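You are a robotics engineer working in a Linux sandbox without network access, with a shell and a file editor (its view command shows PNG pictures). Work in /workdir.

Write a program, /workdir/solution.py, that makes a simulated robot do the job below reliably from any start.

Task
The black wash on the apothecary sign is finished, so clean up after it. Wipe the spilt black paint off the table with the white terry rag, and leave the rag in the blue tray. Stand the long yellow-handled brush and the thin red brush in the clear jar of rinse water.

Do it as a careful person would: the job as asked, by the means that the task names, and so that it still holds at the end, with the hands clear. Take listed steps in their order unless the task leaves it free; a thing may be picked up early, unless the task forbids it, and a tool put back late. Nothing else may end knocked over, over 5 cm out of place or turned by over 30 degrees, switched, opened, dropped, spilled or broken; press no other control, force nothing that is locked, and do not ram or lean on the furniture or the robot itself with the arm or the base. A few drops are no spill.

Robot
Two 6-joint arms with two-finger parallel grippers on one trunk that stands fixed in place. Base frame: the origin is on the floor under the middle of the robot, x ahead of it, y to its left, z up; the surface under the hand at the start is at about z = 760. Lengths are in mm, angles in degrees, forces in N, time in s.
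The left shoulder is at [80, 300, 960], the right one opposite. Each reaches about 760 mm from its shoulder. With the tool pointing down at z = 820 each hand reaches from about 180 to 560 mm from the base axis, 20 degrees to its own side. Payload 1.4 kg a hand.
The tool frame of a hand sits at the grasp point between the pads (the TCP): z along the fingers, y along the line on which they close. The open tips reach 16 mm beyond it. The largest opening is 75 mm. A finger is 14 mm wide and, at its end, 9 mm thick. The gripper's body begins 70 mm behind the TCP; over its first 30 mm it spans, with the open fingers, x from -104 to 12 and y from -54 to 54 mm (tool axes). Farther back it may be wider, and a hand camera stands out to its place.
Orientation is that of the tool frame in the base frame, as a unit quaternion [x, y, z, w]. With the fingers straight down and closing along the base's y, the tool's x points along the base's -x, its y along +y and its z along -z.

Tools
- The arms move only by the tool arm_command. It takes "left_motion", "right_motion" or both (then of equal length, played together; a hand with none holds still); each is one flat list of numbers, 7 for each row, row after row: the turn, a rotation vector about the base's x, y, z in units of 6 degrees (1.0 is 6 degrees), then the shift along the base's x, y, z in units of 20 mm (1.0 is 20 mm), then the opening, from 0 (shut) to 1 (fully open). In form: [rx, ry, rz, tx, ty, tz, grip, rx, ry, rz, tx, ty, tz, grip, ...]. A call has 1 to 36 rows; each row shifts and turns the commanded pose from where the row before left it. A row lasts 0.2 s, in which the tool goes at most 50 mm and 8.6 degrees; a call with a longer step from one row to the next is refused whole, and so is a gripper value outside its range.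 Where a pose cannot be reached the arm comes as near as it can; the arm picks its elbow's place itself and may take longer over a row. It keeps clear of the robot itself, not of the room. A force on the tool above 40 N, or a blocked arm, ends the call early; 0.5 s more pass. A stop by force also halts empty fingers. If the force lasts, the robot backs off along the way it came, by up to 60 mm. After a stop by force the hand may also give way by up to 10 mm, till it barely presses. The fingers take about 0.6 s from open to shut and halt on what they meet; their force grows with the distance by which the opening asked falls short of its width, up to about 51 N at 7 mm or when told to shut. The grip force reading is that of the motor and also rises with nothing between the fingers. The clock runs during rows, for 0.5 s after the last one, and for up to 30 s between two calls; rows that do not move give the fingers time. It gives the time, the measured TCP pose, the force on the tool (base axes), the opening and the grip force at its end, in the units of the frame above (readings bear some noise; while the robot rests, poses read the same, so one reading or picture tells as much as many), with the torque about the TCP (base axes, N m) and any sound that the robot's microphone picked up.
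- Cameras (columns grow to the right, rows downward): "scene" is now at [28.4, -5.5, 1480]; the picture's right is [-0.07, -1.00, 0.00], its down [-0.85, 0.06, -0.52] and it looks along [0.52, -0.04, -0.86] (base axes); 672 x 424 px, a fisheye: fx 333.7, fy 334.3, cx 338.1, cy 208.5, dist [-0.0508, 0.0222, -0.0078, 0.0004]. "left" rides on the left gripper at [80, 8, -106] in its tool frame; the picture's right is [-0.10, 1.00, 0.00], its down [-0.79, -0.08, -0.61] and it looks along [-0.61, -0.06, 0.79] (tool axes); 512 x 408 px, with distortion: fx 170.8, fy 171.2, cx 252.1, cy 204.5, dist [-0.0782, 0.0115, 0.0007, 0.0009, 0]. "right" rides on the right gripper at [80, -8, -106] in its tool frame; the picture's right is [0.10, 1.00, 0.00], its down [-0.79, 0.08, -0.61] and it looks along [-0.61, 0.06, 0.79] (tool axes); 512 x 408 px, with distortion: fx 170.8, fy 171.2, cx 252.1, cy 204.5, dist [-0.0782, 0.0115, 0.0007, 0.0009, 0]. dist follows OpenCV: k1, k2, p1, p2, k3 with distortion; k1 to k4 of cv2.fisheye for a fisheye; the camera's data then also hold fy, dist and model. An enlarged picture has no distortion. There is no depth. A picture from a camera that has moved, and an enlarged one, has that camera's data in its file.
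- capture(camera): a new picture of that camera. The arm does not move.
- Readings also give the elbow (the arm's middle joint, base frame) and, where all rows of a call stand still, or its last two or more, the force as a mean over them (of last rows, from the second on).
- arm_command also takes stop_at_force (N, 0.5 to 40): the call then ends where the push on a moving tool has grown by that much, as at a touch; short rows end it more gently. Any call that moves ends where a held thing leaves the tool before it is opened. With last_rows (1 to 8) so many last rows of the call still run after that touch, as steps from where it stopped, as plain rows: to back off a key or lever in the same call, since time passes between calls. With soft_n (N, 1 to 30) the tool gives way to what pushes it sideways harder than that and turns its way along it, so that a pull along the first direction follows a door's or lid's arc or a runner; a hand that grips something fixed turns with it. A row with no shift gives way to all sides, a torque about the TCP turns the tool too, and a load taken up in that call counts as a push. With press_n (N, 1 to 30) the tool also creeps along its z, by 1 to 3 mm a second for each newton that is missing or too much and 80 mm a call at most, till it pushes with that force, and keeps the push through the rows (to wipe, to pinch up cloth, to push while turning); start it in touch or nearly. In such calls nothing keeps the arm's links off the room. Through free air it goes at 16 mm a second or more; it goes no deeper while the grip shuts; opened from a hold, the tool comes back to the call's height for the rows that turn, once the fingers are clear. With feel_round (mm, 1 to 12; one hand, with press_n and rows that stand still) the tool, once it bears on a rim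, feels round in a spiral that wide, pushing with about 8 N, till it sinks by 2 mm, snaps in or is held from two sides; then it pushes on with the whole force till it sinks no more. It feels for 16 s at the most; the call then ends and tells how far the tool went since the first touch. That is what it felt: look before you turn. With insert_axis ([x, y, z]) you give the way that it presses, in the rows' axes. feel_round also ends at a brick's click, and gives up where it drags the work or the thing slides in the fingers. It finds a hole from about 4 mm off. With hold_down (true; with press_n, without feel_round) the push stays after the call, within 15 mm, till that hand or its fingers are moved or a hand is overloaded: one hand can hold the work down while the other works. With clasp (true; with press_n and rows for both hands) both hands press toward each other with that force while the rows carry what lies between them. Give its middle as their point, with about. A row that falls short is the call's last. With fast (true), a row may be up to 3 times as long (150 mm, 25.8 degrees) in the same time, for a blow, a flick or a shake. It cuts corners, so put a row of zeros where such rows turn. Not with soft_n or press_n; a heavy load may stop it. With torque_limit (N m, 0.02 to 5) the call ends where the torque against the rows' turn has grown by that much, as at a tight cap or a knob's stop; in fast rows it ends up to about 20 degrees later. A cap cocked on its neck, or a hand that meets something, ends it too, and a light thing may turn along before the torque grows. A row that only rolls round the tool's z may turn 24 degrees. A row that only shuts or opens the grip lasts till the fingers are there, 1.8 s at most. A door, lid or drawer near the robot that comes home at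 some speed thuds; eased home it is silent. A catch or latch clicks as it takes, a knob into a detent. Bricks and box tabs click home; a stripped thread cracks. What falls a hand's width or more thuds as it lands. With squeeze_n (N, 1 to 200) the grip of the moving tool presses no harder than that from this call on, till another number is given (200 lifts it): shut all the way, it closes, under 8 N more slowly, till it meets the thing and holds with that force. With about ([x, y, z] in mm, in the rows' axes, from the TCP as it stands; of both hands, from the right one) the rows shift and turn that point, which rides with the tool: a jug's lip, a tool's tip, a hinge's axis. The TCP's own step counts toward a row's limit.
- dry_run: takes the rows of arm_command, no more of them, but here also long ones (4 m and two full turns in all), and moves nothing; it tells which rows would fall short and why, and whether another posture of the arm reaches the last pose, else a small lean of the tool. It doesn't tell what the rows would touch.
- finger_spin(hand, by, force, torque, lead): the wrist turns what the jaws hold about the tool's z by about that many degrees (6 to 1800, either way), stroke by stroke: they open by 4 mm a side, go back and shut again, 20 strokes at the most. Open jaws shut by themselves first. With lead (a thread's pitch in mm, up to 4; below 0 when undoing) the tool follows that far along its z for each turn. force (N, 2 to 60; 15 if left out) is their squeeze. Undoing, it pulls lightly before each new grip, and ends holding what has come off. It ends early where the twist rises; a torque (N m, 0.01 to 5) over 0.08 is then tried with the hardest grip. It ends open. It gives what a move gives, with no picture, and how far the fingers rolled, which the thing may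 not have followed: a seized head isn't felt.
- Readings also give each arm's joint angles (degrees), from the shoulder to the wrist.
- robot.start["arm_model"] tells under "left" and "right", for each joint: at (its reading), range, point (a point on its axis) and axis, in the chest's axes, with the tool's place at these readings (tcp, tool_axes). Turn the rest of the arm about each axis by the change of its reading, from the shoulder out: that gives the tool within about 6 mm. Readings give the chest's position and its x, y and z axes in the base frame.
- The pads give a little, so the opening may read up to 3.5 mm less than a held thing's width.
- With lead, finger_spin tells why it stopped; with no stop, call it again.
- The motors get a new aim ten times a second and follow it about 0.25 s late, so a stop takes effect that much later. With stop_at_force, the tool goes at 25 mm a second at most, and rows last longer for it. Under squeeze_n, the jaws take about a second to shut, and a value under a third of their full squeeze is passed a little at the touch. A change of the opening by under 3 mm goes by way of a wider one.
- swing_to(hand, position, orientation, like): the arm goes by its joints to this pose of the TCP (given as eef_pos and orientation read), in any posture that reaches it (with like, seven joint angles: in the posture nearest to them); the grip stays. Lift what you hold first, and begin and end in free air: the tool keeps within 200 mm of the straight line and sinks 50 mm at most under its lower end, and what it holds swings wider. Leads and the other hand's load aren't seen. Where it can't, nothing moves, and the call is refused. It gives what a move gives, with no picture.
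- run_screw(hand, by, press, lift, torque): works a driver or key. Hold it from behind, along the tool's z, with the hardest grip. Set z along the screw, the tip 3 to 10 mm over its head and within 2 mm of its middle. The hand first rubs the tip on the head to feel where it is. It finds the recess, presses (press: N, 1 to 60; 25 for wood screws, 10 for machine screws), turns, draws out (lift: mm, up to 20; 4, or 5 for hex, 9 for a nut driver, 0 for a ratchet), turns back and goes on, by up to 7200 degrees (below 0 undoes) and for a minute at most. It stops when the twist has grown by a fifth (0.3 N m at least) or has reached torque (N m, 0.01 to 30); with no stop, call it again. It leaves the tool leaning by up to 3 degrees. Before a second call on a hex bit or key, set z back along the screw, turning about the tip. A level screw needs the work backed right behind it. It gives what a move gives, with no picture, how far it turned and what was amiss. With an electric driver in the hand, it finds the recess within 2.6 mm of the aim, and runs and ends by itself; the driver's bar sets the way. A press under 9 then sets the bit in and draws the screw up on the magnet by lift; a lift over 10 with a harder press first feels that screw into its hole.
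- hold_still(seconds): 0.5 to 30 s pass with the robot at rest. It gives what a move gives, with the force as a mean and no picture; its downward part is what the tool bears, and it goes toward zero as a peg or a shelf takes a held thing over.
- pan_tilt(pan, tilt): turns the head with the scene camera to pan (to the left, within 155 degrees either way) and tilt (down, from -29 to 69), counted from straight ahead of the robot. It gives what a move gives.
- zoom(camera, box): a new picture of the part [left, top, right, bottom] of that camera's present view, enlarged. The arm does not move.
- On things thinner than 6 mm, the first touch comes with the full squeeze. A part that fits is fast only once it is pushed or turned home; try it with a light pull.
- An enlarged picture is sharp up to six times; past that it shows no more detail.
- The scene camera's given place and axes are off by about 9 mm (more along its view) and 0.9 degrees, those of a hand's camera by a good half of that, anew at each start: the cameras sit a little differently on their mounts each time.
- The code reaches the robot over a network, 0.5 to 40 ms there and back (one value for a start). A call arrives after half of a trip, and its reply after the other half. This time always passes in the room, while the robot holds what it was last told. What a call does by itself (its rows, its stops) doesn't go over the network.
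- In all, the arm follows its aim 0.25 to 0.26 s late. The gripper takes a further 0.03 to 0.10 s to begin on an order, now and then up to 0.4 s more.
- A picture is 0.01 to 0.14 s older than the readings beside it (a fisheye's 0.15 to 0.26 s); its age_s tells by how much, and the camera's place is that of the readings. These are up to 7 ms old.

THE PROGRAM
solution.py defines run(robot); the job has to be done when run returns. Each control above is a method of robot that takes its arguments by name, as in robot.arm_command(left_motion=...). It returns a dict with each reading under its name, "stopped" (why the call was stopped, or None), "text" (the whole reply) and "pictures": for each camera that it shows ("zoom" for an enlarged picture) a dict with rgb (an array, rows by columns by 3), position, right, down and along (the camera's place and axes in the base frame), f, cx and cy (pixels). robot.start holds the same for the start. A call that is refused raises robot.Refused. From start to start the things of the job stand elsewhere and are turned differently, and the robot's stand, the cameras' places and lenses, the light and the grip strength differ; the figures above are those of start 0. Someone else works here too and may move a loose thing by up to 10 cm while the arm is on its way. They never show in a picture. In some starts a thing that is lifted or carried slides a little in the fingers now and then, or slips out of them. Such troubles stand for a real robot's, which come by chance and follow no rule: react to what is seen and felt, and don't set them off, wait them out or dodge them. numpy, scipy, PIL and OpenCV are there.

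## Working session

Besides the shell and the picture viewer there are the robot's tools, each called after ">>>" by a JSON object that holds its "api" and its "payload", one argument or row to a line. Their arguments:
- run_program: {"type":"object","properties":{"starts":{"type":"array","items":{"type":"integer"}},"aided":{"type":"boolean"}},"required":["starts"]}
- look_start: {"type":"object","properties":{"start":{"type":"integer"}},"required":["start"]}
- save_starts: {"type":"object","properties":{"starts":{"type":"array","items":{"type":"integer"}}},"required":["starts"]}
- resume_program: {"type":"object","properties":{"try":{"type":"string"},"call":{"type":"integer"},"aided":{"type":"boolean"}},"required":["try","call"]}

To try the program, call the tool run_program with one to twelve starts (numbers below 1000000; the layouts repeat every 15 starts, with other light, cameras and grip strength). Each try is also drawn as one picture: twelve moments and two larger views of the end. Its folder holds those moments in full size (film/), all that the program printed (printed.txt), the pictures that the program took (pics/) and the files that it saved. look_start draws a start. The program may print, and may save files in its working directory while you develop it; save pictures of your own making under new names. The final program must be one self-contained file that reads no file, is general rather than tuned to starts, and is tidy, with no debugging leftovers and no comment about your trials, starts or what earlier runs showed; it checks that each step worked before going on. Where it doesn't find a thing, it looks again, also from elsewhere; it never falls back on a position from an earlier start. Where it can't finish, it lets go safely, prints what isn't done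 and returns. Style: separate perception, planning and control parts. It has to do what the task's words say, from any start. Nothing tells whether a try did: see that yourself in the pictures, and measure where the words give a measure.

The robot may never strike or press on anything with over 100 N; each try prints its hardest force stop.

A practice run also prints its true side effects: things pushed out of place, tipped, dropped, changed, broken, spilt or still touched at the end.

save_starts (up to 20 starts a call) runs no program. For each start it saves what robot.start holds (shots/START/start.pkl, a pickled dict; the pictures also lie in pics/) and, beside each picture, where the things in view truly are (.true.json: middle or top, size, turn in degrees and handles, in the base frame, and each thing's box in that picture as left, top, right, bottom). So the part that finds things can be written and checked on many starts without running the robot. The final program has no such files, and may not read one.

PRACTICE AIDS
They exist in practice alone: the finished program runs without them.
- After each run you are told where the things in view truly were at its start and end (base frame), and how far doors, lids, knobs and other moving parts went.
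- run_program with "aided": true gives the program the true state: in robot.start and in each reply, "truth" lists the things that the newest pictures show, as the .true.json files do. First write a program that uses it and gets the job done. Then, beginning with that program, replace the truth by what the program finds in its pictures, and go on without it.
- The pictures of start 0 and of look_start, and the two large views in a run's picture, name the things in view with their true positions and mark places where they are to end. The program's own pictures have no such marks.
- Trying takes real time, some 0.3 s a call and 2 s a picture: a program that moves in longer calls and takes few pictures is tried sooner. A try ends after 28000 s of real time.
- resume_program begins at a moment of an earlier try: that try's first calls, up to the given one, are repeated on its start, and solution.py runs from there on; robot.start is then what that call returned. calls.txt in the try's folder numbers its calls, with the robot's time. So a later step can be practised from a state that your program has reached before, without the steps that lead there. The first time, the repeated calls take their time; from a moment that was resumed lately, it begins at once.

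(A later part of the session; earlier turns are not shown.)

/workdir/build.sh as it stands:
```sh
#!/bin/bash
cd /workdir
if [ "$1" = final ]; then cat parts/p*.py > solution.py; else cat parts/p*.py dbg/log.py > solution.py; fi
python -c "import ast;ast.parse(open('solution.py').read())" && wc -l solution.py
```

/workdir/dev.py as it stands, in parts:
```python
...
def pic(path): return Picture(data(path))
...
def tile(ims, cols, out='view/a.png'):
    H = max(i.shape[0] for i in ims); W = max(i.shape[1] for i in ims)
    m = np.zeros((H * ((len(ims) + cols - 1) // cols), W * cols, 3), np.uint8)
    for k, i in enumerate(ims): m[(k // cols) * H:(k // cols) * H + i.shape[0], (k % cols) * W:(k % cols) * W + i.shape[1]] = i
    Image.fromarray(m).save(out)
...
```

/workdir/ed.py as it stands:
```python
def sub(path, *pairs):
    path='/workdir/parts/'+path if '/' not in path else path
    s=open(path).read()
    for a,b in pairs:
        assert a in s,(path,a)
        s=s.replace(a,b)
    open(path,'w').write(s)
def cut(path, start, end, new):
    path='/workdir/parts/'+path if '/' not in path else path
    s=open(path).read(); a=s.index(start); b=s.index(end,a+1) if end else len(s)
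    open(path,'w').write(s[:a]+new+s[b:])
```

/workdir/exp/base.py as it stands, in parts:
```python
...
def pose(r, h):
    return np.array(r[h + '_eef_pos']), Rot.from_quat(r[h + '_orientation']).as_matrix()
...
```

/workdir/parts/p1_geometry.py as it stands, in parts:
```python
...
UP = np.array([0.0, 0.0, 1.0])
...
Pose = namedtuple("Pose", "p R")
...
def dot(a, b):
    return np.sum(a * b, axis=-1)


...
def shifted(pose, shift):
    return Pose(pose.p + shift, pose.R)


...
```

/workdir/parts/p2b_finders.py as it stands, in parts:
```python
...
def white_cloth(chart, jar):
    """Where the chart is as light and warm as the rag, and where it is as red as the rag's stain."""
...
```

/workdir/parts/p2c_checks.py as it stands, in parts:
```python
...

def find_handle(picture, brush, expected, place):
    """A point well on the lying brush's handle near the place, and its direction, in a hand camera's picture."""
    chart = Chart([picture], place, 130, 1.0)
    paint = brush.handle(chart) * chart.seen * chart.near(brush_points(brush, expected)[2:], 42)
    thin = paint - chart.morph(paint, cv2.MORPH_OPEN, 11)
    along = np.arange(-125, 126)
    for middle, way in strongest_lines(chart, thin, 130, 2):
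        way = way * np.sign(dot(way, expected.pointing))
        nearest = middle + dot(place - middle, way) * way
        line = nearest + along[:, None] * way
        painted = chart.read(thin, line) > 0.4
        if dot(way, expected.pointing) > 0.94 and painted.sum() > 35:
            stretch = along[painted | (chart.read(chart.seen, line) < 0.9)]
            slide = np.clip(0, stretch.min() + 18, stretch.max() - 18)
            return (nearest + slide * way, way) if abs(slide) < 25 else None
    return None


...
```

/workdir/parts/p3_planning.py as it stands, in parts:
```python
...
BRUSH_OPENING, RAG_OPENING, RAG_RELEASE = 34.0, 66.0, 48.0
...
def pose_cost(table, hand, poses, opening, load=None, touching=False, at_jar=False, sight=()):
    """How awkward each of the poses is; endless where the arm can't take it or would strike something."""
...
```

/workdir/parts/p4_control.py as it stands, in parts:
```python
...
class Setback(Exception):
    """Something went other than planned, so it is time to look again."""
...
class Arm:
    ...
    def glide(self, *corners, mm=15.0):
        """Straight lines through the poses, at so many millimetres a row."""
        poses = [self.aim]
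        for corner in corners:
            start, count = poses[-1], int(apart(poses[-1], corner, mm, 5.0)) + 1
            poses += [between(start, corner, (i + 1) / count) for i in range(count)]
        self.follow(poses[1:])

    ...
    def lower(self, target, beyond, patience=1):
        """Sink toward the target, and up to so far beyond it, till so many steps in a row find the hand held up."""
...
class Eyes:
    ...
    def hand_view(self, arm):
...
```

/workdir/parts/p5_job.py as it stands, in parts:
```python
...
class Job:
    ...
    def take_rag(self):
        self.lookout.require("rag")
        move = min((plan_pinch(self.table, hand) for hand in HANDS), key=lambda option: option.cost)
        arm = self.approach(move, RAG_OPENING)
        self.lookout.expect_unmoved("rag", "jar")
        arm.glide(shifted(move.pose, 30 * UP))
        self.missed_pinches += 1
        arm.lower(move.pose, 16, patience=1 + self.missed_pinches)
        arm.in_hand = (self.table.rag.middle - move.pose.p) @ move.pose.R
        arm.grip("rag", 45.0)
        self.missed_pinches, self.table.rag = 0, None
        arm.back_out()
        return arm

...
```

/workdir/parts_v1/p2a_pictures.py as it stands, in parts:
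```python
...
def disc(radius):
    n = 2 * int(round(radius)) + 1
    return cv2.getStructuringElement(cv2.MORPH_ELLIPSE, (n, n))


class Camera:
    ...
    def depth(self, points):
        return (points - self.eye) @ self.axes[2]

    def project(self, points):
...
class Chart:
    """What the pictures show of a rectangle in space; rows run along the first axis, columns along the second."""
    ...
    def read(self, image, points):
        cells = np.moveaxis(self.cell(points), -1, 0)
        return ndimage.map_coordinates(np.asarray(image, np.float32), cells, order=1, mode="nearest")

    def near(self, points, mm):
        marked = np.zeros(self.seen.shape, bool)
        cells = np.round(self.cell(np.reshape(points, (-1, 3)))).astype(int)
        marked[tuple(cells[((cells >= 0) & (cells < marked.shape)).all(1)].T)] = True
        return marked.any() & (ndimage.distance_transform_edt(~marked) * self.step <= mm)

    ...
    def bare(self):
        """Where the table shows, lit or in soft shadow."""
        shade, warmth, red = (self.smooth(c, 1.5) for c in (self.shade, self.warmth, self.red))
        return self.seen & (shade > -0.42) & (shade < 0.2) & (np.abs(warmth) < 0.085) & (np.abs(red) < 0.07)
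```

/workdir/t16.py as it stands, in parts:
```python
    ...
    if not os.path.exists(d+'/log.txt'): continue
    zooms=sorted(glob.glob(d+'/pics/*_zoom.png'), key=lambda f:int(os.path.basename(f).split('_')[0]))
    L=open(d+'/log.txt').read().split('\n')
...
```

>>> {"api": "run_program", "payload": {
  "starts": [1,8,9,11,13,14],
  "aided": true
}}

```text
start 1: the program ran to its end; ended at 175 s after 124 calls; force stops 0; side effects: none; picture: runs/014_start1/film.png
truly, at the start (base frame, mm): terry rag middle [657.0, 130.0, 769.0]; sorting tray top [346.0, -37.0, 762.0], turned 100.0 degrees; flat paint brush middle [588.0, -296.0, 767.0], turned 63.0 degrees; water jar middle [436.0, -308.0, 825.0], turned -92.0 degrees; detail brush middle [362.0, 163.0, 763.0], turned 148.0 degrees; tube cap middle [548.0, 442.0, 784.0], turned 93.0 degrees; lamp black paint tube middle [631.0, 446.0, 773.0], turned 93.0 degrees; sorting tray middle [346.0, -37.0, 772.0], turned 103.0 degrees; tube cap middle [553.0, 545.0, 784.0], turned 87.0 degrees; tube cap middle [627.0, -325.0, 784.0], turned 92.0 degrees; antique gold paint tube middle [636.0, 540.0, 773.0], turned 87.0 degrees; tube cap middle [543.0, 613.0, 784.0], turned 92.0 degrees; copper paint tube middle [626.0, 617.0, 773.0], turned 92.0 degrees; pearl grey paint tube middle [710.0, -323.0, 773.0], turned 92.0 degrees; paint palette middle [793.0, 162.0, 766.0], turned -90.0 degrees; tube cap middle [548.0, 700.0, 784.0], turned 90.0 degrees
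truly, at the end (base frame, mm): terry rag middle [343.0, -40.0, 782.0]; sorting tray top [346.0, -37.0, 762.0], turned 100.0 degrees; flat paint brush middle [484.0, -309.0, 907.0], turned -178.0 degrees; water jar middle [436.0, -308.0, 825.0], turned -92.0 degrees; detail brush middle [445.0, -301.0, 842.0], turned -178.0 degrees
All done.
clock 175.2 calls 124

start 8: the program ran to its end; ended at 200 s after 138 calls; force stops 0; side effects: none; picture: runs/014_start8/film.png
truly, at the start (base frame, mm): terry rag middle [657.0, 80.0, 769.0]; sorting tray top [334.0, -43.0, 762.0], turned -8.0 degrees; flat paint brush middle [588.0, -346.0, 767.0], turned 63.0 degrees; water jar middle [480.0, -260.0, 825.0], turned -90.0 degrees; detail brush middle [479.0, 218.0, 763.0], turned 138.0 degrees; tube cap middle [627.0, -375.0, 784.0], turned 92.0 degrees; lamp black paint tube middle [631.0, 396.0, 773.0], turned 93.0 degrees; tube cap middle [553.0, 495.0, 784.0], turned 87.0 degrees; sorting tray middle [334.0, -43.0, 772.0], turned -5.0 degrees; antique gold paint tube middle [636.0, 490.0, 773.0], turned 87.0 degrees; tube cap middle [543.0, 563.0, 784.0], turned 92.0 degrees; pearl grey paint tube middle [710.0, -373.0, 773.0], turned 92.0 degrees; copper paint tube middle [626.0, 567.0, 773.0], turned 92.0 degrees; apothecary sign middle [736.0, -161.0, 766.0], turned -90.0 degrees; tube cap middle [548.0, 650.0, 784.0], turned 90.0 degrees; felt sheet middle [761.0, -167.0, 761.0]
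truly, at the end (base frame, mm): terry rag middle [365.0, -16.0, 785.0]; sorting tray top [334.0, -43.0, 762.0], turned -8.0 degrees; flat paint brush middle [521.0, -235.0, 907.0], turned -149.0 degrees; water jar middle [480.0, -260.0, 825.0], turned -90.0 degrees; detail brush middle [511.0, -255.0, 852.0], turned -158.0 degrees
truly, parts that move: dryer dial turns from 0 (shut) to 120 (open) degrees: 0 at the start, 0 to 0 on the way, 0 at the end
All done.
clock 199.4 calls 138

start 9: the program ran to its end; ended at 172 s after 110 calls; force stops 0; side effects: none; picture: runs/014_start9/film.png
truly, at the start (base frame, mm): terry rag middle [607.0, 130.0, 769.0]; sorting tray top [266.0, -242.0, 762.0], turned 92.0 degrees; flat paint brush middle [538.0, -296.0, 767.0], turned 63.0 degrees; water jar middle [430.0, -210.0, 825.0], turned -90.0 degrees; detail brush middle [291.0, 155.0, 763.0], turned 151.0 degrees; sorting tray middle [266.0, -242.0, 772.0], turned 95.0 degrees; tube cap middle [498.0, 442.0, 784.0], turned 93.0 degrees; lamp black paint tube middle [581.0, 446.0, 773.0], turned 93.0 degrees; tube cap middle [503.0, 545.0, 784.0], turned 87.0 degrees; tube cap middle [577.0, -325.0, 784.0], turned 92.0 degrees; antique gold paint tube middle [586.0, 540.0, 773.0], turned 87.0 degrees; tube cap middle [493.0, 613.0, 784.0], turned 92.0 degrees; pearl grey paint tube middle [660.0, -323.0, 773.0], turned 92.0 degrees; copper paint tube middle [576.0, 617.0, 773.0], turned 92.0 degrees; paint palette middle [743.0, 162.0, 766.0], turned -90.0 degrees; felt scrap middle [790.0, 287.0, 772.0]
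truly, at the end (base frame, mm): terry rag middle [272.0, -244.0, 786.0]; sorting tray top [266.0, -242.0, 762.0], turned 92.0 degrees; flat paint brush middle [468.0, -185.0, 905.0], turned -149.0 degrees; water jar middle [430.0, -210.0, 825.0], turned -90.0 degrees; detail brush middle [455.0, -202.0, 850.0], turned -153.0 degrees; sorting tray middle [266.0, -242.0, 772.0], turned 95.0 degrees; tube cap middle [493.0, 613.0, 784.0], turned 92.0 degrees
All done.
clock 171.7 calls 110

start 11: the program ran to its end; ended at 209 s after 137 calls; force stops 0; side effects: none; picture: runs/014_start11/film.png
truly, at the start (base frame, mm): terry rag middle [657.0, 130.0, 769.0]; sorting tray top [332.0, -135.0, 762.0], turned 85.0 degrees; flat paint brush middle [588.0, -296.0, 767.0], turned 63.0 degrees; water jar middle [480.0, -210.0, 825.0], turned -90.0 degrees; detail brush middle [464.0, 224.0, 763.0], turned -97.0 degrees; sorting tray middle [332.0, -135.0, 772.0], turned 88.0 degrees; tube cap middle [627.0, -325.0, 784.0], turned 92.0 degrees; lamp black paint tube middle [631.0, 446.0, 773.0], turned 93.0 degrees; tube cap middle [553.0, 545.0, 784.0], turned 87.0 degrees; pearl grey paint tube middle [710.0, -323.0, 773.0], turned 92.0 degrees; antique gold paint tube middle [636.0, 540.0, 773.0], turned 87.0 degrees; tube cap middle [543.0, 613.0, 784.0], turned 92.0 degrees; apothecary sign middle [736.0, -111.0, 766.0], turned -90.0 degrees; copper paint tube middle [626.0, 617.0, 773.0], turned 92.0 degrees; felt sheet middle [761.0, -117.0, 761.0]; paint palette middle [793.0, 162.0, 766.0], turned -90.0 degrees
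truly, at the end (base frame, mm): terry rag middle [331.0, -112.0, 780.0]; flat paint brush middle [528.0, -210.0, 907.0], turned 175.0 degrees; water jar middle [481.0, -210.0, 825.0], turned -90.0 degrees; detail brush middle [502.0, -216.0, 848.0], turned 176.0 degrees
All done.
clock 208.2 calls 137

start 13: the program ran to its end; ended at 178 s after 116 calls; force stops 0; side effects: none; picture: runs/014_start13/film.png
truly, at the start (base frame, mm): terry rag middle [657.0, 30.0, 769.0]; sorting tray top [323.0, -186.0, 762.0], turned 87.0 degrees; flat paint brush middle [588.0, -396.0, 767.0], turned 63.0 degrees; water jar middle [480.0, -310.0, 825.0], turned -90.0 degrees; detail brush middle [426.0, 15.0, 763.0], turned -157.0 degrees; sorting tray middle [323.0, -186.0, 772.0], turned 90.0 degrees; tube cap middle [548.0, 342.0, 784.0], turned 93.0 degrees; lamp black paint tube middle [631.0, 346.0, 773.0], turned 93.0 degrees; tube cap middle [627.0, -425.0, 784.0], turned 92.0 degrees; tube cap middle [543.0, 513.0, 784.0], turned 92.0 degrees; antique gold paint tube middle [636.0, 440.0, 773.0], turned 87.0 degrees; copper paint tube middle [626.0, 517.0, 773.0], turned 92.0 degrees; pearl grey paint tube middle [710.0, -423.0, 773.0], turned 92.0 degrees; tube cap middle [548.0, 600.0, 784.0], turned 90.0 degrees; apothecary sign middle [736.0, -211.0, 766.0], turned -90.0 degrees; olive green paint tube middle [631.0, 600.0, 773.0], turned 90.0 degrees
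truly, at the end (base frame, mm): terry rag middle [326.0, -182.0, 783.0]; sorting tray top [323.0, -186.0, 762.0], turned 87.0 degrees; flat paint brush middle [526.0, -320.0, 907.0], turned 173.0 degrees; water jar middle [480.0, -309.0, 825.0], turned -89.0 degrees; detail brush middle [485.0, -284.0, 850.0], turned -121.0 degrees
All done.
clock 177.2 calls 116

start 14: the program ran to its end; ended at 210 s after 138 calls; force stops 0; side effects: none; picture: runs/014_start14/film.png
truly, at the start (base frame, mm): terry rag middle [657.0, 80.0, 769.0]; sorting tray top [325.0, -87.0, 762.0], turned 54.0 degrees; flat paint brush middle [588.0, -346.0, 767.0], turned 63.0 degrees; water jar middle [480.0, -260.0, 825.0], turned -90.0 degrees; detail brush middle [472.0, 192.0, 763.0], turned 74.0 degrees; sorting tray middle [325.0, -87.0, 772.0], turned 57.0 degrees; tube cap middle [627.0, -375.0, 784.0], turned 92.0 degrees; lamp black paint tube middle [631.0, 396.0, 773.0], turned 93.0 degrees; tube cap middle [553.0, 495.0, 784.0], turned 87.0 degrees; antique gold paint tube middle [636.0, 490.0, 773.0], turned 87.0 degrees; tube cap middle [543.0, 563.0, 784.0], turned 92.0 degrees; pearl grey paint tube middle [710.0, -373.0, 773.0], turned 92.0 degrees; copper paint tube middle [626.0, 567.0, 773.0], turned 92.0 degrees; apothecary sign middle [736.0, -161.0, 766.0], turned -90.0 degrees; tube cap middle [548.0, 650.0, 784.0], turned 90.0 degrees; felt sheet middle [761.0, -167.0, 761.0]
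truly, at the end (base frame, mm): terry rag middle [319.0, -94.0, 780.0]; sorting tray top [325.0, -87.0, 762.0], turned 54.0 degrees; flat paint brush middle [527.0, -251.0, 907.0], turned -174.0 degrees; water jar middle [480.0, -260.0, 825.0], turned -90.0 degrees; detail brush middle [511.0, -270.0, 853.0], turned 164.0 degrees
Looking again: the fingers missed the red brush
All done.
clock 209.3 calls 138
```

View /workdir/runs/014_start8/film.png

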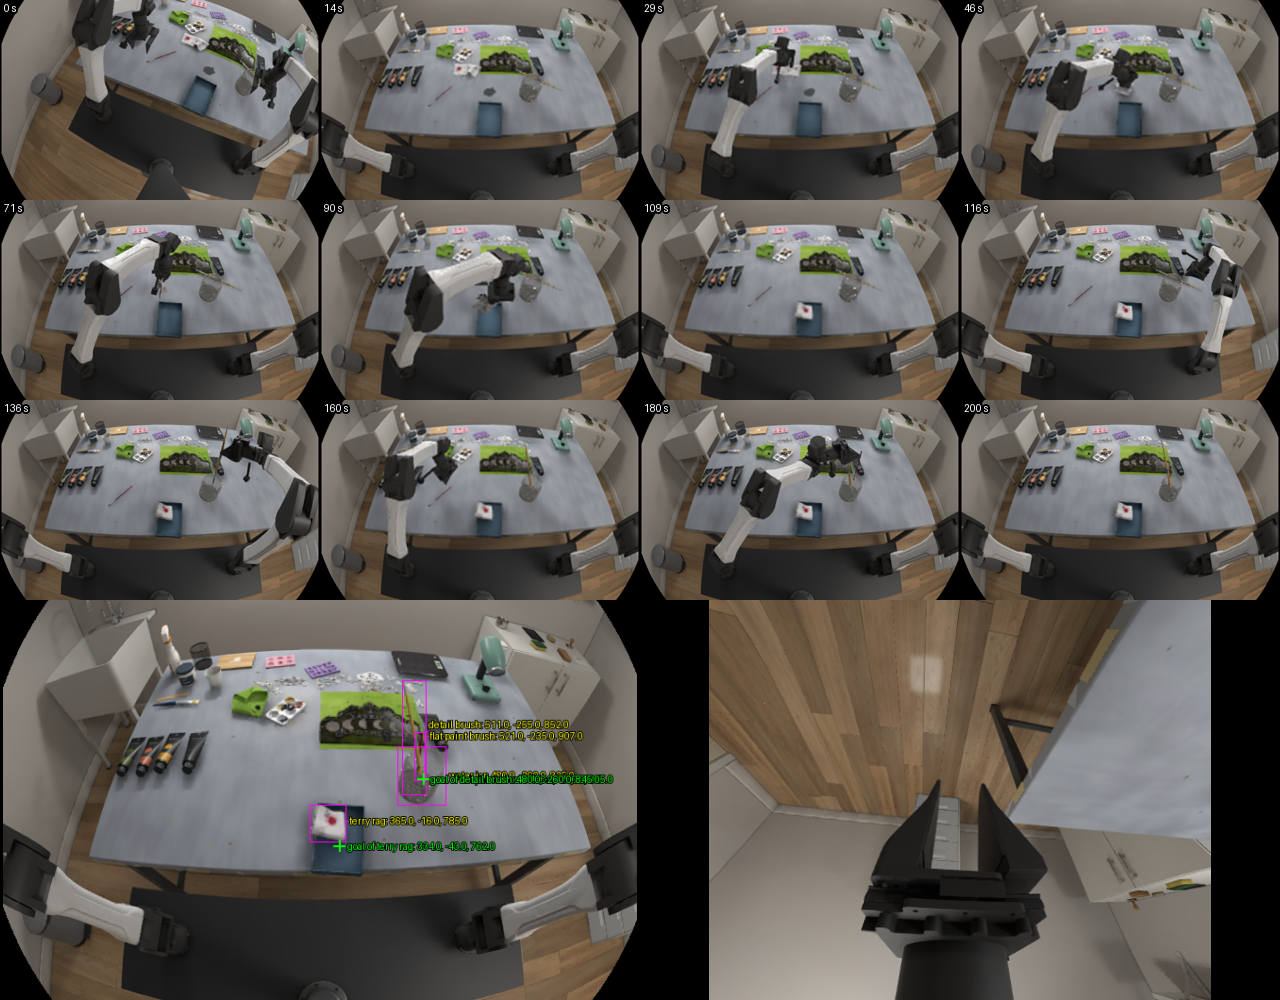

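```bash
cd /workdir; ls runs/014_start8 runs/014_start8/film; grep -n -B9 "missed the red" runs/014_start14/log.txt | cut -c1-210 | head -14; for s in 1 8 9 11 13 14; do echo $s; grep -E "truth terry" runs/014_start$s/log.txt | tail -1 | cut -c1-250; done
```

```text
runs/014_start8:
calls.txt
film
film.png
log.txt
pics
printed.txt
solution.py

runs/014_start8/film:
00_0s.png
01_14s.png
02_29s.png
03_46s.png
04_71s.png
05_90s.png
06_109s.png
07_116s.png
08_136s.png
09_160s.png
10_180s.png
11_200s.png
199-    has_moved -> False
200-    has_moved -> False
201-  #93 capture {'camera': 'left'}
202-    find_handle red brush Stick(tip [492.  269.9 763. ] dir [28.6 95.8  0. ] az 73 scale 1.0 match 0.99) -> [[459.2 130.8 763. ], [0.3 1.  0. ]]
203-     truth detail brush {'centre': [528.0, 238.0, 763.0], 'yaw': 74.0, 'tilt': 0, 'foot_top_z': [760.0, 766.0]}
204-  #94 t=146 left glide at [462.4 130.6 801.5] tipz 785.7 lag [ 3.2 -0.2  5.7] [-0.2 -0.7 -0.1] w 34.4 F [1.6, -0.9, 1.0]
205-  #98 t=149 left lower at [459.2 130.9 779.2] tipz 763.4 lag [ 2.5  0.3 11.4] [-0.2 -0.9 -0.3] w 34.2 F [-4.6, 1.8, 5.3]
206-  #100 t=152 left let_go at [447.5 134.8 780.6] tipz 764.8 lag [-9.2  4.2 12.8] [1.  1.9 0.2] w 33.7 F [0.7, -0.7, 3.2]
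207-  #100 t=152 left grip at [447.5 134.8 780.6] tipz 764.8 lag [-9.2  4.2 12.8] [1.  1.9 0.2] w 33.7 F [0.7, -0.7, 3.2]
208:!! setback in take_brush the fingers missed the red brush
209:!! setback in put_in_jar the fingers missed the red brush
1
     truth terry rag {'centre': [343.0, -40.0, 782.0], 'corners': [[394.0, -31.0, 770.0], [320.0, 19.0, 771.0], [296.0, -66.0, 778.0], [360.0, -99.0, 765.0]], 'top_z': 830.0}
8
     truth terry rag {'centre': [365.0, -16.0, 785.0], 'corners': [[408.0, 12.0, 810.0], [337.0, 25.0, 800.0], [328.0, -55.0, 780.0], [402.0, -58.0, 775.0]], 'top_z': 814.0}
9
     truth terry rag {'centre': [272.0, -244.0, 786.0], 'corners': [[320.0, -236.0, 765.0], [301.0, -188.0, 765.0], [222.0, -232.0, 786.0], [271.0, -292.0, 765.0]], 'top_z': 823.0}
11
     truth terry rag {'centre': [331.0, -112.0, 780.0], 'corners': [[380.0, -76.0, 779.0], [319.0, -49.0, 767.0], [279.0, -128.0, 767.0], [349.0, -161.0, 773.0]], 'top_z': 827.0}
13
     truth terry rag {'centre': [326.0, -182.0, 783.0], 'corners': [[382.0, -197.0, 789.0], [370.0, -142.0, 768.0], [271.0, -143.0, 772.0], [289.0, -224.0, 772.0]], 'top_z': 824.0}
14
     truth terry rag {'centre': [319.0, -94.0, 780.0], 'corners': [[373.0, -109.0, 787.0], [313.0, -50.0, 800.0], [258.0, -96.0, 766.0], [310.0, -155.0, 768.0]], 'top_z': 813.0}
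```

```bash
cd /workdir && cat > t20.py <<'EOF'
# crops of the tray at the end of runs
from dev import *
import re
ims=[]
for d in sys.argv[1:]:
    L=open(d+'/log.txt').read()
    m=re.findall(r'find_tray -> \[\[([^\]]*)\]',L)[-1]; t=np.array(m.split(),float)
    zs=sorted(glob.glob(d+'/pics/*_zoom.png'), key=lambda f:int(os.path.basename(f).split('_')[0]))[-3:-1]
    best=max((pic(z) for z in zs), key=lambda P:-np.abs(P.project(t)-P.size/2).max())
    u,v=best.project(t+15*UP).astype(int); r=int(best.focal[0]/best.depth(t)*130)
    im=np.array(Image.fromarray(best.rgb).crop((u-r,v-r,u+r,v+r)).resize((300,300),Image.LANCZOS))
    cv2.putText(im,d[5:],(3,14),0,0.5,(255,0,255),1); ims.append(im)
tile(ims,4)
EOF
python3 t20.py runs/013_start{0,2,4,5,6} runs/014_start{1,8,9,11,13,14} runs/012_start3; grep -E "plan_pinch|plan_stow|truth terry|left (lower|grip|let_go)|find_rag" runs/014_start8/log.txt | cut -c1-230 | head -24
```

```text
     truth terry rag {'centre': [657.0, 80.0, 769.0], 'corners': [[701.0, 157.0, 766.0], [620.0, 157.0, 764.0], [602.0, 29.0, 764.0], [672.0, -6.0, 778.0]], 'top_z': 793.0}
    find_rag_at_tray -> None
    find_rag -> Patch([679.8  87.  760. ] az 87 n 5820)
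    plan_pinch -> Move(left cost 0.51 p [669.7  88.8 778.3] q [-20.2  75.8  35.7  29.    6.4  -7.7])
    plan_pinch -> NO_MOVE
     truth terry rag {'centre': [657.0, 81.0, 768.0], 'corners': [[704.0, 158.0, 766.0], [623.0, 162.0, 764.0], [602.0, 18.0, 764.0], [678.0, -6.0, 779.0]], 'top_z': 787.0}
     truth terry rag {'centre': [657.0, 81.0, 767.0], 'corners': [[707.0, 159.0, 766.0], [625.0, 166.0, 764.0], [604.0, 7.0, 765.0], [682.0, -7.0, 779.0]], 'top_z': 785.0}
     truth terry rag {'centre': [658.0, 81.0, 766.0], 'corners': [[708.0, 158.0, 766.0], [627.0, 168.0, 764.0], [604.0, 7.0, 765.0], [683.0, -7.0, 779.0]], 'top_z': 785.0}
     truth terry rag {'centre': [661.0, 80.0, 766.0], 'corners': [[711.0, 157.0, 766.0], [630.0, 167.0, 764.0], [608.0, 6.0, 765.0], [686.0, -9.0, 779.0]], 'top_z': 786.0}
     truth terry rag {'centre': [664.0, 79.0, 766.0], 'corners': [[714.0, 156.0, 766.0], [633.0, 165.0, 764.0], [611.0, 5.0, 766.0], [690.0, -9.0, 780.0]], 'top_z': 786.0}
  #24 t=31 left lower at [677.2  86.1 779.2] tipz 767.4 lag [11.3 -5.2 19.9] [-0.8 -3.1 -0.1] w 66.2 F [8.1, -3.6, 1.9]
     truth terry rag {'centre': [667.0, 82.0, 770.0], 'corners': [[710.0, 128.0, 767.0], [633.0, 142.0, 763.0], [619.0, 31.0, 765.0], [697.0, 16.0, 771.0]], 'top_z': 799.0}
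  #25 t=34 left grip at [678.2  86.1 779.1] tipz 767.3 lag [12.3 -5.2 19.8] [-0.9 -3.4 -0.2] w 6.8 F [-3.9, 1.2, 2.7]
     truth terry rag {'centre': [587.0, 110.0, 828.0], 'corners': [[621.0, 139.0, 807.0], [545.0, 150.0, 816.0], [544.0, 101.0, 788.0], [614.0, 69.0, 778.0]], 'top_z': 876.0}
     truth terry rag {'centre': [496.0, 23.0, 855.0], 'corners': [[540.0, 12.0, 833.0], [505.0, 80.0, 847.0], [459.0, 53.0, 819.0], [475.0, -19.0, 804.0]], 'top_z': 904.0}
     truth terry rag {'centre': [496.0, 23.0, 855.0], 'corners': [[540.0, 12.0, 833.0], [506.0, 80.0, 847.0], [459.0, 53.0, 819.0], [475.0, -19.0, 804.0]], 'top_z': 904.0}
     truth terry rag {'centre': [514.0, -17.0, 793.0], 'corners': [[555.0, -26.0, 776.0], [500.0, 32.0, 762.0], [476.0, -43.0, 767.0], [527.0, -63.0, 817.0]], 'top_z': 840.0}
     truth terry rag {'centre': [516.0, -18.0, 787.0], 'corners': [[562.0, -34.0, 768.0], [501.0, 31.0, 762.0], [476.0, -43.0, 767.0], [528.0, -65.0, 810.0]], 'top_z': 832.0}
     truth terry rag {'centre': [519.0, -21.0, 785.0], 'corners': [[568.0, -38.0, 768.0], [505.0, 30.0, 763.0], [475.0, -42.0, 767.0], [532.0, -68.0, 807.0]], 'top_z': 829.0}
     truth terry rag {'centre': [520.0, -21.0, 781.0], 'corners': [[569.0, -42.0, 768.0], [505.0, 30.0, 763.0], [475.0, -43.0, 767.0], [531.0, -69.0, 801.0]], 'top_z': 823.0}
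     truth terry rag {'centre': [521.0, -21.0, 778.0], 'corners': [[550.0, 21.0, 779.0], [506.0, 30.0, 763.0], [475.0, -43.0, 766.0], [531.0, -69.0, 796.0]], 'top_z': 817.0}
     truth terry rag {'centre': [521.0, -22.0, 776.0], 'corners': [[573.0, -43.0, 766.0], [506.0, 30.0, 763.0], [475.0, -43.0, 766.0], [531.0, -70.0, 791.0]], 'top_z': 813.0}
     truth terry rag {'centre': [522.0, -23.0, 775.0], 'corners': [[574.0, -45.0, 767.0], [507.0, 30.0, 764.0], [475.0, -42.0, 766.0], [532.0, -71.0, 789.0]], 'top_z': 810.0}
     truth terry rag {'centre': [522.0, -23.0, 774.0], 'corners': [[573.0, -39.0, 764.0], [507.0, 30.0, 764.0], [475.0, -42.0, 767.0], [532.0, -72.0, 787.0]], 'top_z': 808.0}
```

View /workdir/view/a.png

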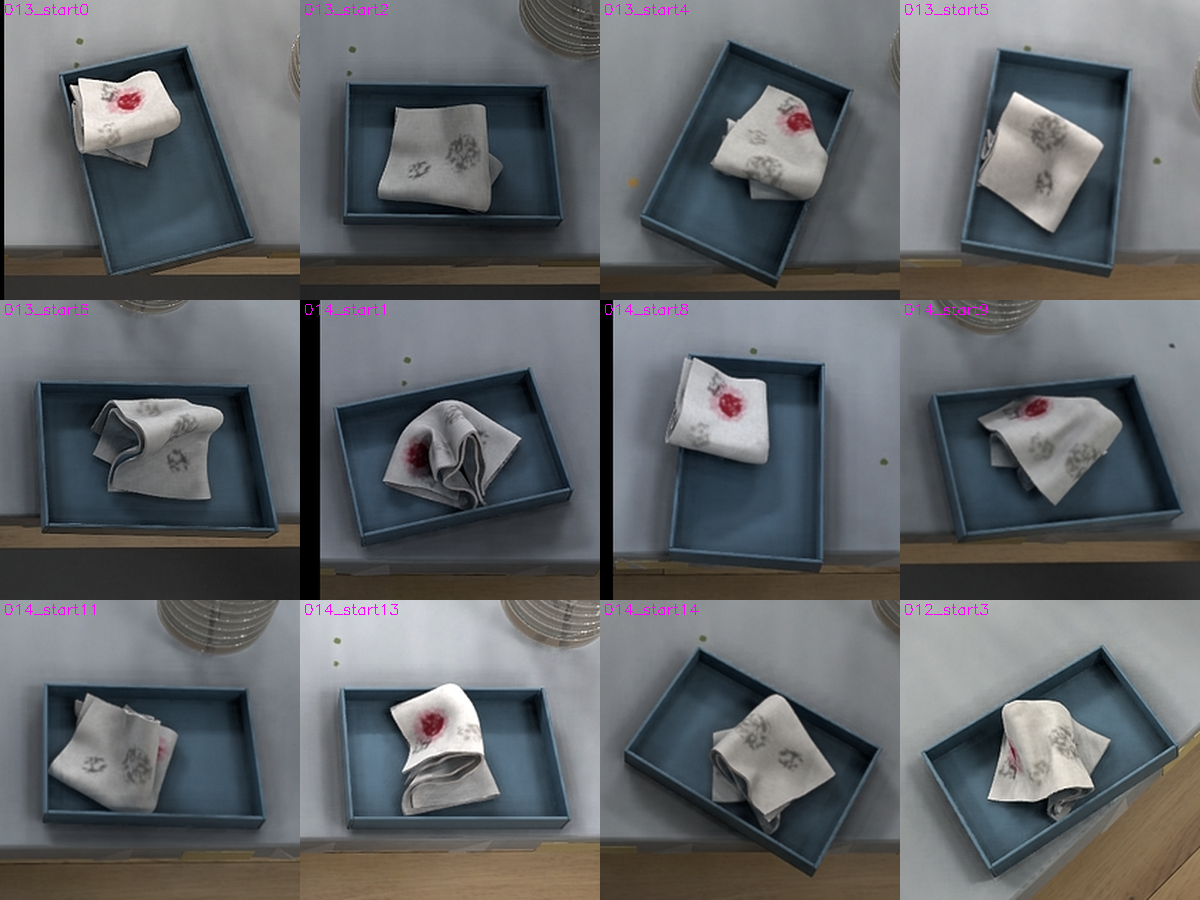

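```bash
cd /workdir && for r in 014_start8 013_start0 014_start11 013_start4; do echo "## $r"; awk '/== stow_rag/{f=1} f{print} /== survey/{if(f) exit}' runs/$r/log.txt | grep -vE "has_moved|capture|plan_route" | sed -E "s/'corners.*'top_z'/top/; s/ F \[.*//" | cut -c1-150; grep -m1 "find_tray" runs/$r/log.txt; grep -m1 "truth sorting" runs/$r/log.txt | cut -c1-90; done
```

```text
## 014_start8
== stow_rag
    plan_stow -> Move(left cost 1.32 p [350.9 -44.4 807.9] q [-51.8  49.7  72.2  52.9  -4.8  42.7])
     truth terry rag {'centre': [358.0, -17.0, 889.0], top: 947.0}
  #57 t=90 left travel at [353.3 -41.7 911.2] tipz 895.3 lag [2.4 2.7 3.3] [ 0.2 -0.7  1.6] w 6.6
     truth terry rag {'centre': [359.0, -20.0, 838.0], top: 896.0}
  #59 t=92 left glide at [354.9 -45.4 860. ] tipz 844.1 lag [ 4.  -1.   7.1] [-0.3 -1.1  1.7] w 6.6
     truth terry rag {'centre': [357.0, -18.0, 836.0], top: 894.0}
  #60 t=93 left glide at [351.4 -44.1 858. ] tipz 842.1 lag [ 4.4 -0.7  5.1] [-0.3 -1.2  1.4] w 6.6
     truth terry rag {'centre': [358.0, -18.0, 832.0], top: 890.0}
     truth terry rag {'centre': [359.0, -19.0, 825.0], top: 883.0}
     truth terry rag {'centre': [360.0, -19.0, 818.0], top: 876.0}
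     truth terry rag {'centre': [361.0, -21.0, 814.0], top: 870.0}
     truth terry rag {'centre': [362.0, -20.0, 807.0], top: 863.0}
     truth terry rag {'centre': [363.0, -21.0, 802.0], top: 856.0}
     truth terry rag {'centre': [364.0, -23.0, 797.0], top: 849.0}
     truth terry rag {'centre': [363.0, -22.0, 792.0], top: 842.0}
  #68 t=98 left lower at [349.9 -44.7 804.6] tipz 788.7 lag [ 3.4 -2.6  7.7] [-0.3 -0.7  1.1] w 6.6
     truth terry rag {'centre': [367.0, -17.0, 785.0], top: 816.0}
  #69 t=100 left let_go at [348.9 -43.3 802.1] tipz 786.2 lag [ 2.4 -1.2  5.2] [-0.1 -0.7  0.7] w 48.2
     truth terry rag {'centre': [365.0, -16.0, 785.0], top: 814.0}
  #70 t=103 left glide at [351.2 -44.  901.4] tipz 885.5 lag [ 0.3  0.4 -6.5] [ 0.8  0.7 -0.1] w 48.2
== survey
    find_tray -> [[351.  -43.1 760. ], [ 1.  -0.1  0. ]]
     truth sorting tray {'centre': [334.0, -43.0, 772.0], 'yaw': -5.0, 'tilt': 0, 'foot_to
## 013_start0
== stow_rag
    plan_stow -> Move(left cost 1.34 p [286.5 -53.9 807.8] q [-57.8  41.   87.8  41.3  -1.9  10.9])
     truth terry rag {'centre': [296.0, -37.0, 870.0], top: 921.0}
  #39 t=73 left travel at [286.3 -54.5 911.4] tipz 895.7 lag [-0.2 -0.6  3.6] [-0.7 -0.1  0.1] w 8.2
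     truth terry rag {'centre': [299.0, -38.0, 817.0], top: 867.0}
  #41 t=74 left glide at [288.2 -55.8 857.8] tipz 842.1 lag [ 1.7 -1.9  5. ] [-1.  -0.2  0.3] w 8.2
     truth terry rag {'centre': [299.0, -36.0, 809.0], top: 858.0}
     truth terry rag {'centre': [302.0, -37.0, 806.0], top: 854.0}
     truth terry rag {'centre': [302.0, -36.0, 800.0], top: 847.0}
     truth terry rag {'centre': [303.0, -36.0, 795.0], top: 840.0}
     truth terry rag {'centre': [304.0, -36.0, 791.0], top: 834.0}
     truth terry rag {'centre': [305.0, -36.0, 787.0], top: 826.0}
     truth terry rag {'centre': [305.0, -37.0, 783.0], top: 819.0}
  #48 t=79 left lower at [287. -55. 809.] tipz 793.2 lag [ 2.7 -3.5  5.2] [-0.7 -0.4  0.1] w 8.2
     truth terry rag {'centre': [309.0, -35.0, 781.0], top: 810.0}
  #49 t=81 left let_go at [286.8 -54.1 807.6] tipz 791.8 lag [ 2.5 -2.6  3.8] [-0.6 -0.2  0.2] w 48.1
     truth terry rag {'centre': [308.0, -34.0, 782.0], top: 810.0}
  #50 t=84 left glide at [287.3 -52.2 899.4] tipz 883.6 lag [ 0.8  1.7 -8.4] [1.  0.6 0. ] w 48.1
== survey
    find_tray -> [[287.  -55.3 760. ], [1.  0.2 0. ]]
     truth sorting tray {'centre': [278.0, -61.0, 772.0], 'yaw': -166.0, 'tilt': 0, 'foot_
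## 014_start11
== stow_rag
    plan_stow -> Move(left cost 1.70 p [ 320.8 -134.5  807.3] q [-69.3  57.8  62.9  57.1  16.9  97.5])
     truth terry rag {'centre': [331.0, -123.0, 877.0], top: 933.0}
  #58 t=97 left travel at [ 319.2 -132.1  912.5] tipz 897.2 lag [-1.6  2.4  5.2] [-0.4  0.3  0.7] w 8.2
     truth terry rag {'centre': [331.0, -123.0, 877.0], top: 933.0}
     truth terry rag {'centre': [333.0, -126.0, 823.0], top: 879.0}
  #60 t=99 left glide at [ 320.4 -135.6  858.5] tipz 843.2 lag [-0.4 -1.1  6.2] [-1.   0.1  0.2] w 8.2
     truth terry rag {'centre': [332.0, -125.0, 815.0], top: 872.0}
     truth terry rag {'centre': [332.0, -125.0, 810.0], top: 865.0}
     truth terry rag {'centre': [332.0, -123.0, 803.0], top: 858.0}
     truth terry rag {'centre': [332.0, -122.0, 798.0], top: 852.0}
     truth terry rag {'centre': [332.0, -122.0, 793.0], top: 845.0}
     truth terry rag {'centre': [331.0, -120.0, 788.0], top: 838.0}
     truth terry rag {'centre': [331.0, -119.0, 784.0], top: 831.0}
     truth terry rag {'centre': [330.0, -119.0, 780.0], top: 824.0}
  #68 t=105 left lower at [ 320.  -136.2  803.6] tipz 788.3 lag [-1.2 -3.1  7.3] [-0.9 -0.1  0.5] w 8.2
     truth terry rag {'centre': [331.0, -112.0, 780.0], top: 828.0}
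  #69 t=107 left let_go at [ 320.2 -134.5  800.6] tipz 785.3 lag [-1.  -1.4  4.3] [-0.7 -0.1  0.3] w 48.3
     truth terry rag {'centre': [331.0, -112.0, 780.0], top: 827.0}
  #70 t=110 left glide at [ 320.6 -132.4  897.8] tipz 882.5 lag [-0.2  2.1 -9.5] [ 1.3  0.4 -0.3] w 48.3
== survey
    find_tray -> [[ 329.7 -132.4  760. ], [0. 1. 0.]]
     truth sorting tray {'centre': [332.0, -135.0, 772.0], 'yaw': 88.0, 'tilt': 0, 'foot_t
## 013_start4
== stow_rag
    plan_stow -> Move(left cost 1.28 p [296.9 -59.  807.9] q [-59.2  44.4  81.9  49.8  -5.8  55.8])
     truth terry rag {'centre': [292.0, -66.0, 881.0], top: 940.0}
  #60 t=106 left travel at [297.9 -55.2 911.2] tipz 895.3 lag [1.  3.8 3.3] [ 0.2 -0.5  0.4] w 7.0
     truth terry rag {'centre': [293.0, -69.0, 829.0], top: 888.0}
  #62 t=108 left glide at [299.6 -58.5 859.2] tipz 843.3 lag [2.7 0.5 6.3] [-0.2 -0.7  0.4] w 7.0
     truth terry rag {'centre': [292.0, -69.0, 823.0], top: 881.0}
     truth terry rag {'centre': [292.0, -70.0, 816.0], top: 873.0}
     truth terry rag {'centre': [292.0, -71.0, 810.0], top: 867.0}
     truth terry rag {'centre': [292.0, -71.0, 804.0], top: 860.0}
     truth terry rag {'centre': [292.0, -72.0, 800.0], top: 854.0}
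     truth terry rag {'centre': [292.0, -72.0, 793.0], top: 846.0}
     truth terry rag {'centre': [293.0, -73.0, 789.0], top: 839.0}
     truth terry rag {'centre': [294.0, -73.0, 784.0], top: 832.0}
     truth sorting tray {'centre': [293.0, -51.0, 772.0], 'yaw': -25.0, 'tilt': 0, 'foot_top_z': [760.0, 785.0]}
  #70 t=114 left lower at [296.8 -59.5 803.4] tipz 787.5 lag [ 3.1 -0.8  6.5] [-0.3 -1.   0.6] w 7.0
     truth terry rag {'centre': [293.0, -69.0, 785.0], top: 819.0}
  #71 t=116 left let_go at [296.2 -59.6 802.4] tipz 786.5 lag [ 2.5 -0.9  5.5] [-0.3 -0.6  0.4] w 48.2
     truth terry rag {'centre': [290.0, -66.0, 783.0], top: 809.0}
  #72 t=118 left glide at [296.5 -56.3 898.5] tipz 882.6 lag [-0.4  2.7 -9.4] [ 0.9  0.6 -0.1] w 48.2
== survey
    find_tray -> [[296.5 -59.9 760. ], [ 0.9 -0.4  0. ]]
     truth sorting tray {'centre': [293.0, -51.0, 772.0], 'yaw': -26.0, 'tilt': 0, 'foot_t
```

```bash
cd /workdir && python3 - <<'EOF'
from ed import *
sub('parts/p2c_checks.py',('def find_handle(','''def find_rag_shift(picture, rag, jar, reach=20):
    """How far the rag lies from where it is thought to, in a hand camera's picture; None if it isn't there."""
    chart = Chart([picture], rag.middle + 10 * UP, 170, 1.5)
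    cloth = np.any(white_cloth(chart, jar), axis=0)
    shape = chart.near(rag.points, 2)[reach:-reach, reach:-reach].astype(np.float32)
    border = cv2.dilate(shape, disc(8)) - shape

    def overlap(mask, template):
        return cv2.matchTemplate(mask.astype(np.float32), template, cv2.TM_CCORR) / shape.sum()

    covered = overlap(cloth, shape)
    shifts = (np.moveaxis(np.indices(covered.shape), 0, -1) - reach) * chart.step @ chart.axes
    score = covered - overlap(chart.seen & ~cloth, shape) + overlap(chart.bare() & ~cloth, border)
    score -= 0.03 * dot(shifts, shifts) / (reach * chart.step) ** 2
    return shifts[score == score.max()][0] if covered.max() > 0.15 else None


def find_handle('''))
sub('parts/p5_job.py',('''        arm.glide(shifted(move.pose, 30 * UP))
        self.missed_pinches += 1
        arm.lower(move.pose, 16, patience=1 + self.missed_pinches)
        arm.in_hand = (self.table.rag.middle - move.pose.p) @ move.pose.R
''','''        shift = find_rag_shift(self.lookout.eyes.hand_view(arm), self.table.rag, self.table.jar)
        if shift is None:
            raise Setback("the rag isn't under the hand")
        pinch = shifted(move.pose, shift)
        if pose_cost(self.table, arm.hand, Pose(pinch.p[None], pinch.R[None]), RAG_OPENING, touching=True) > 3:
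            pinch = move.pose
        arm.glide(shifted(pinch, 30 * UP))
        self.missed_pinches += 1
        arm.lower(pinch, 16, patience=1 + self.missed_pinches)
        arm.in_hand = (self.table.rag.middle + shift - pinch.p) @ pinch.R
'''))
EOF
./build.sh
```

```text
1741 solution.py
```

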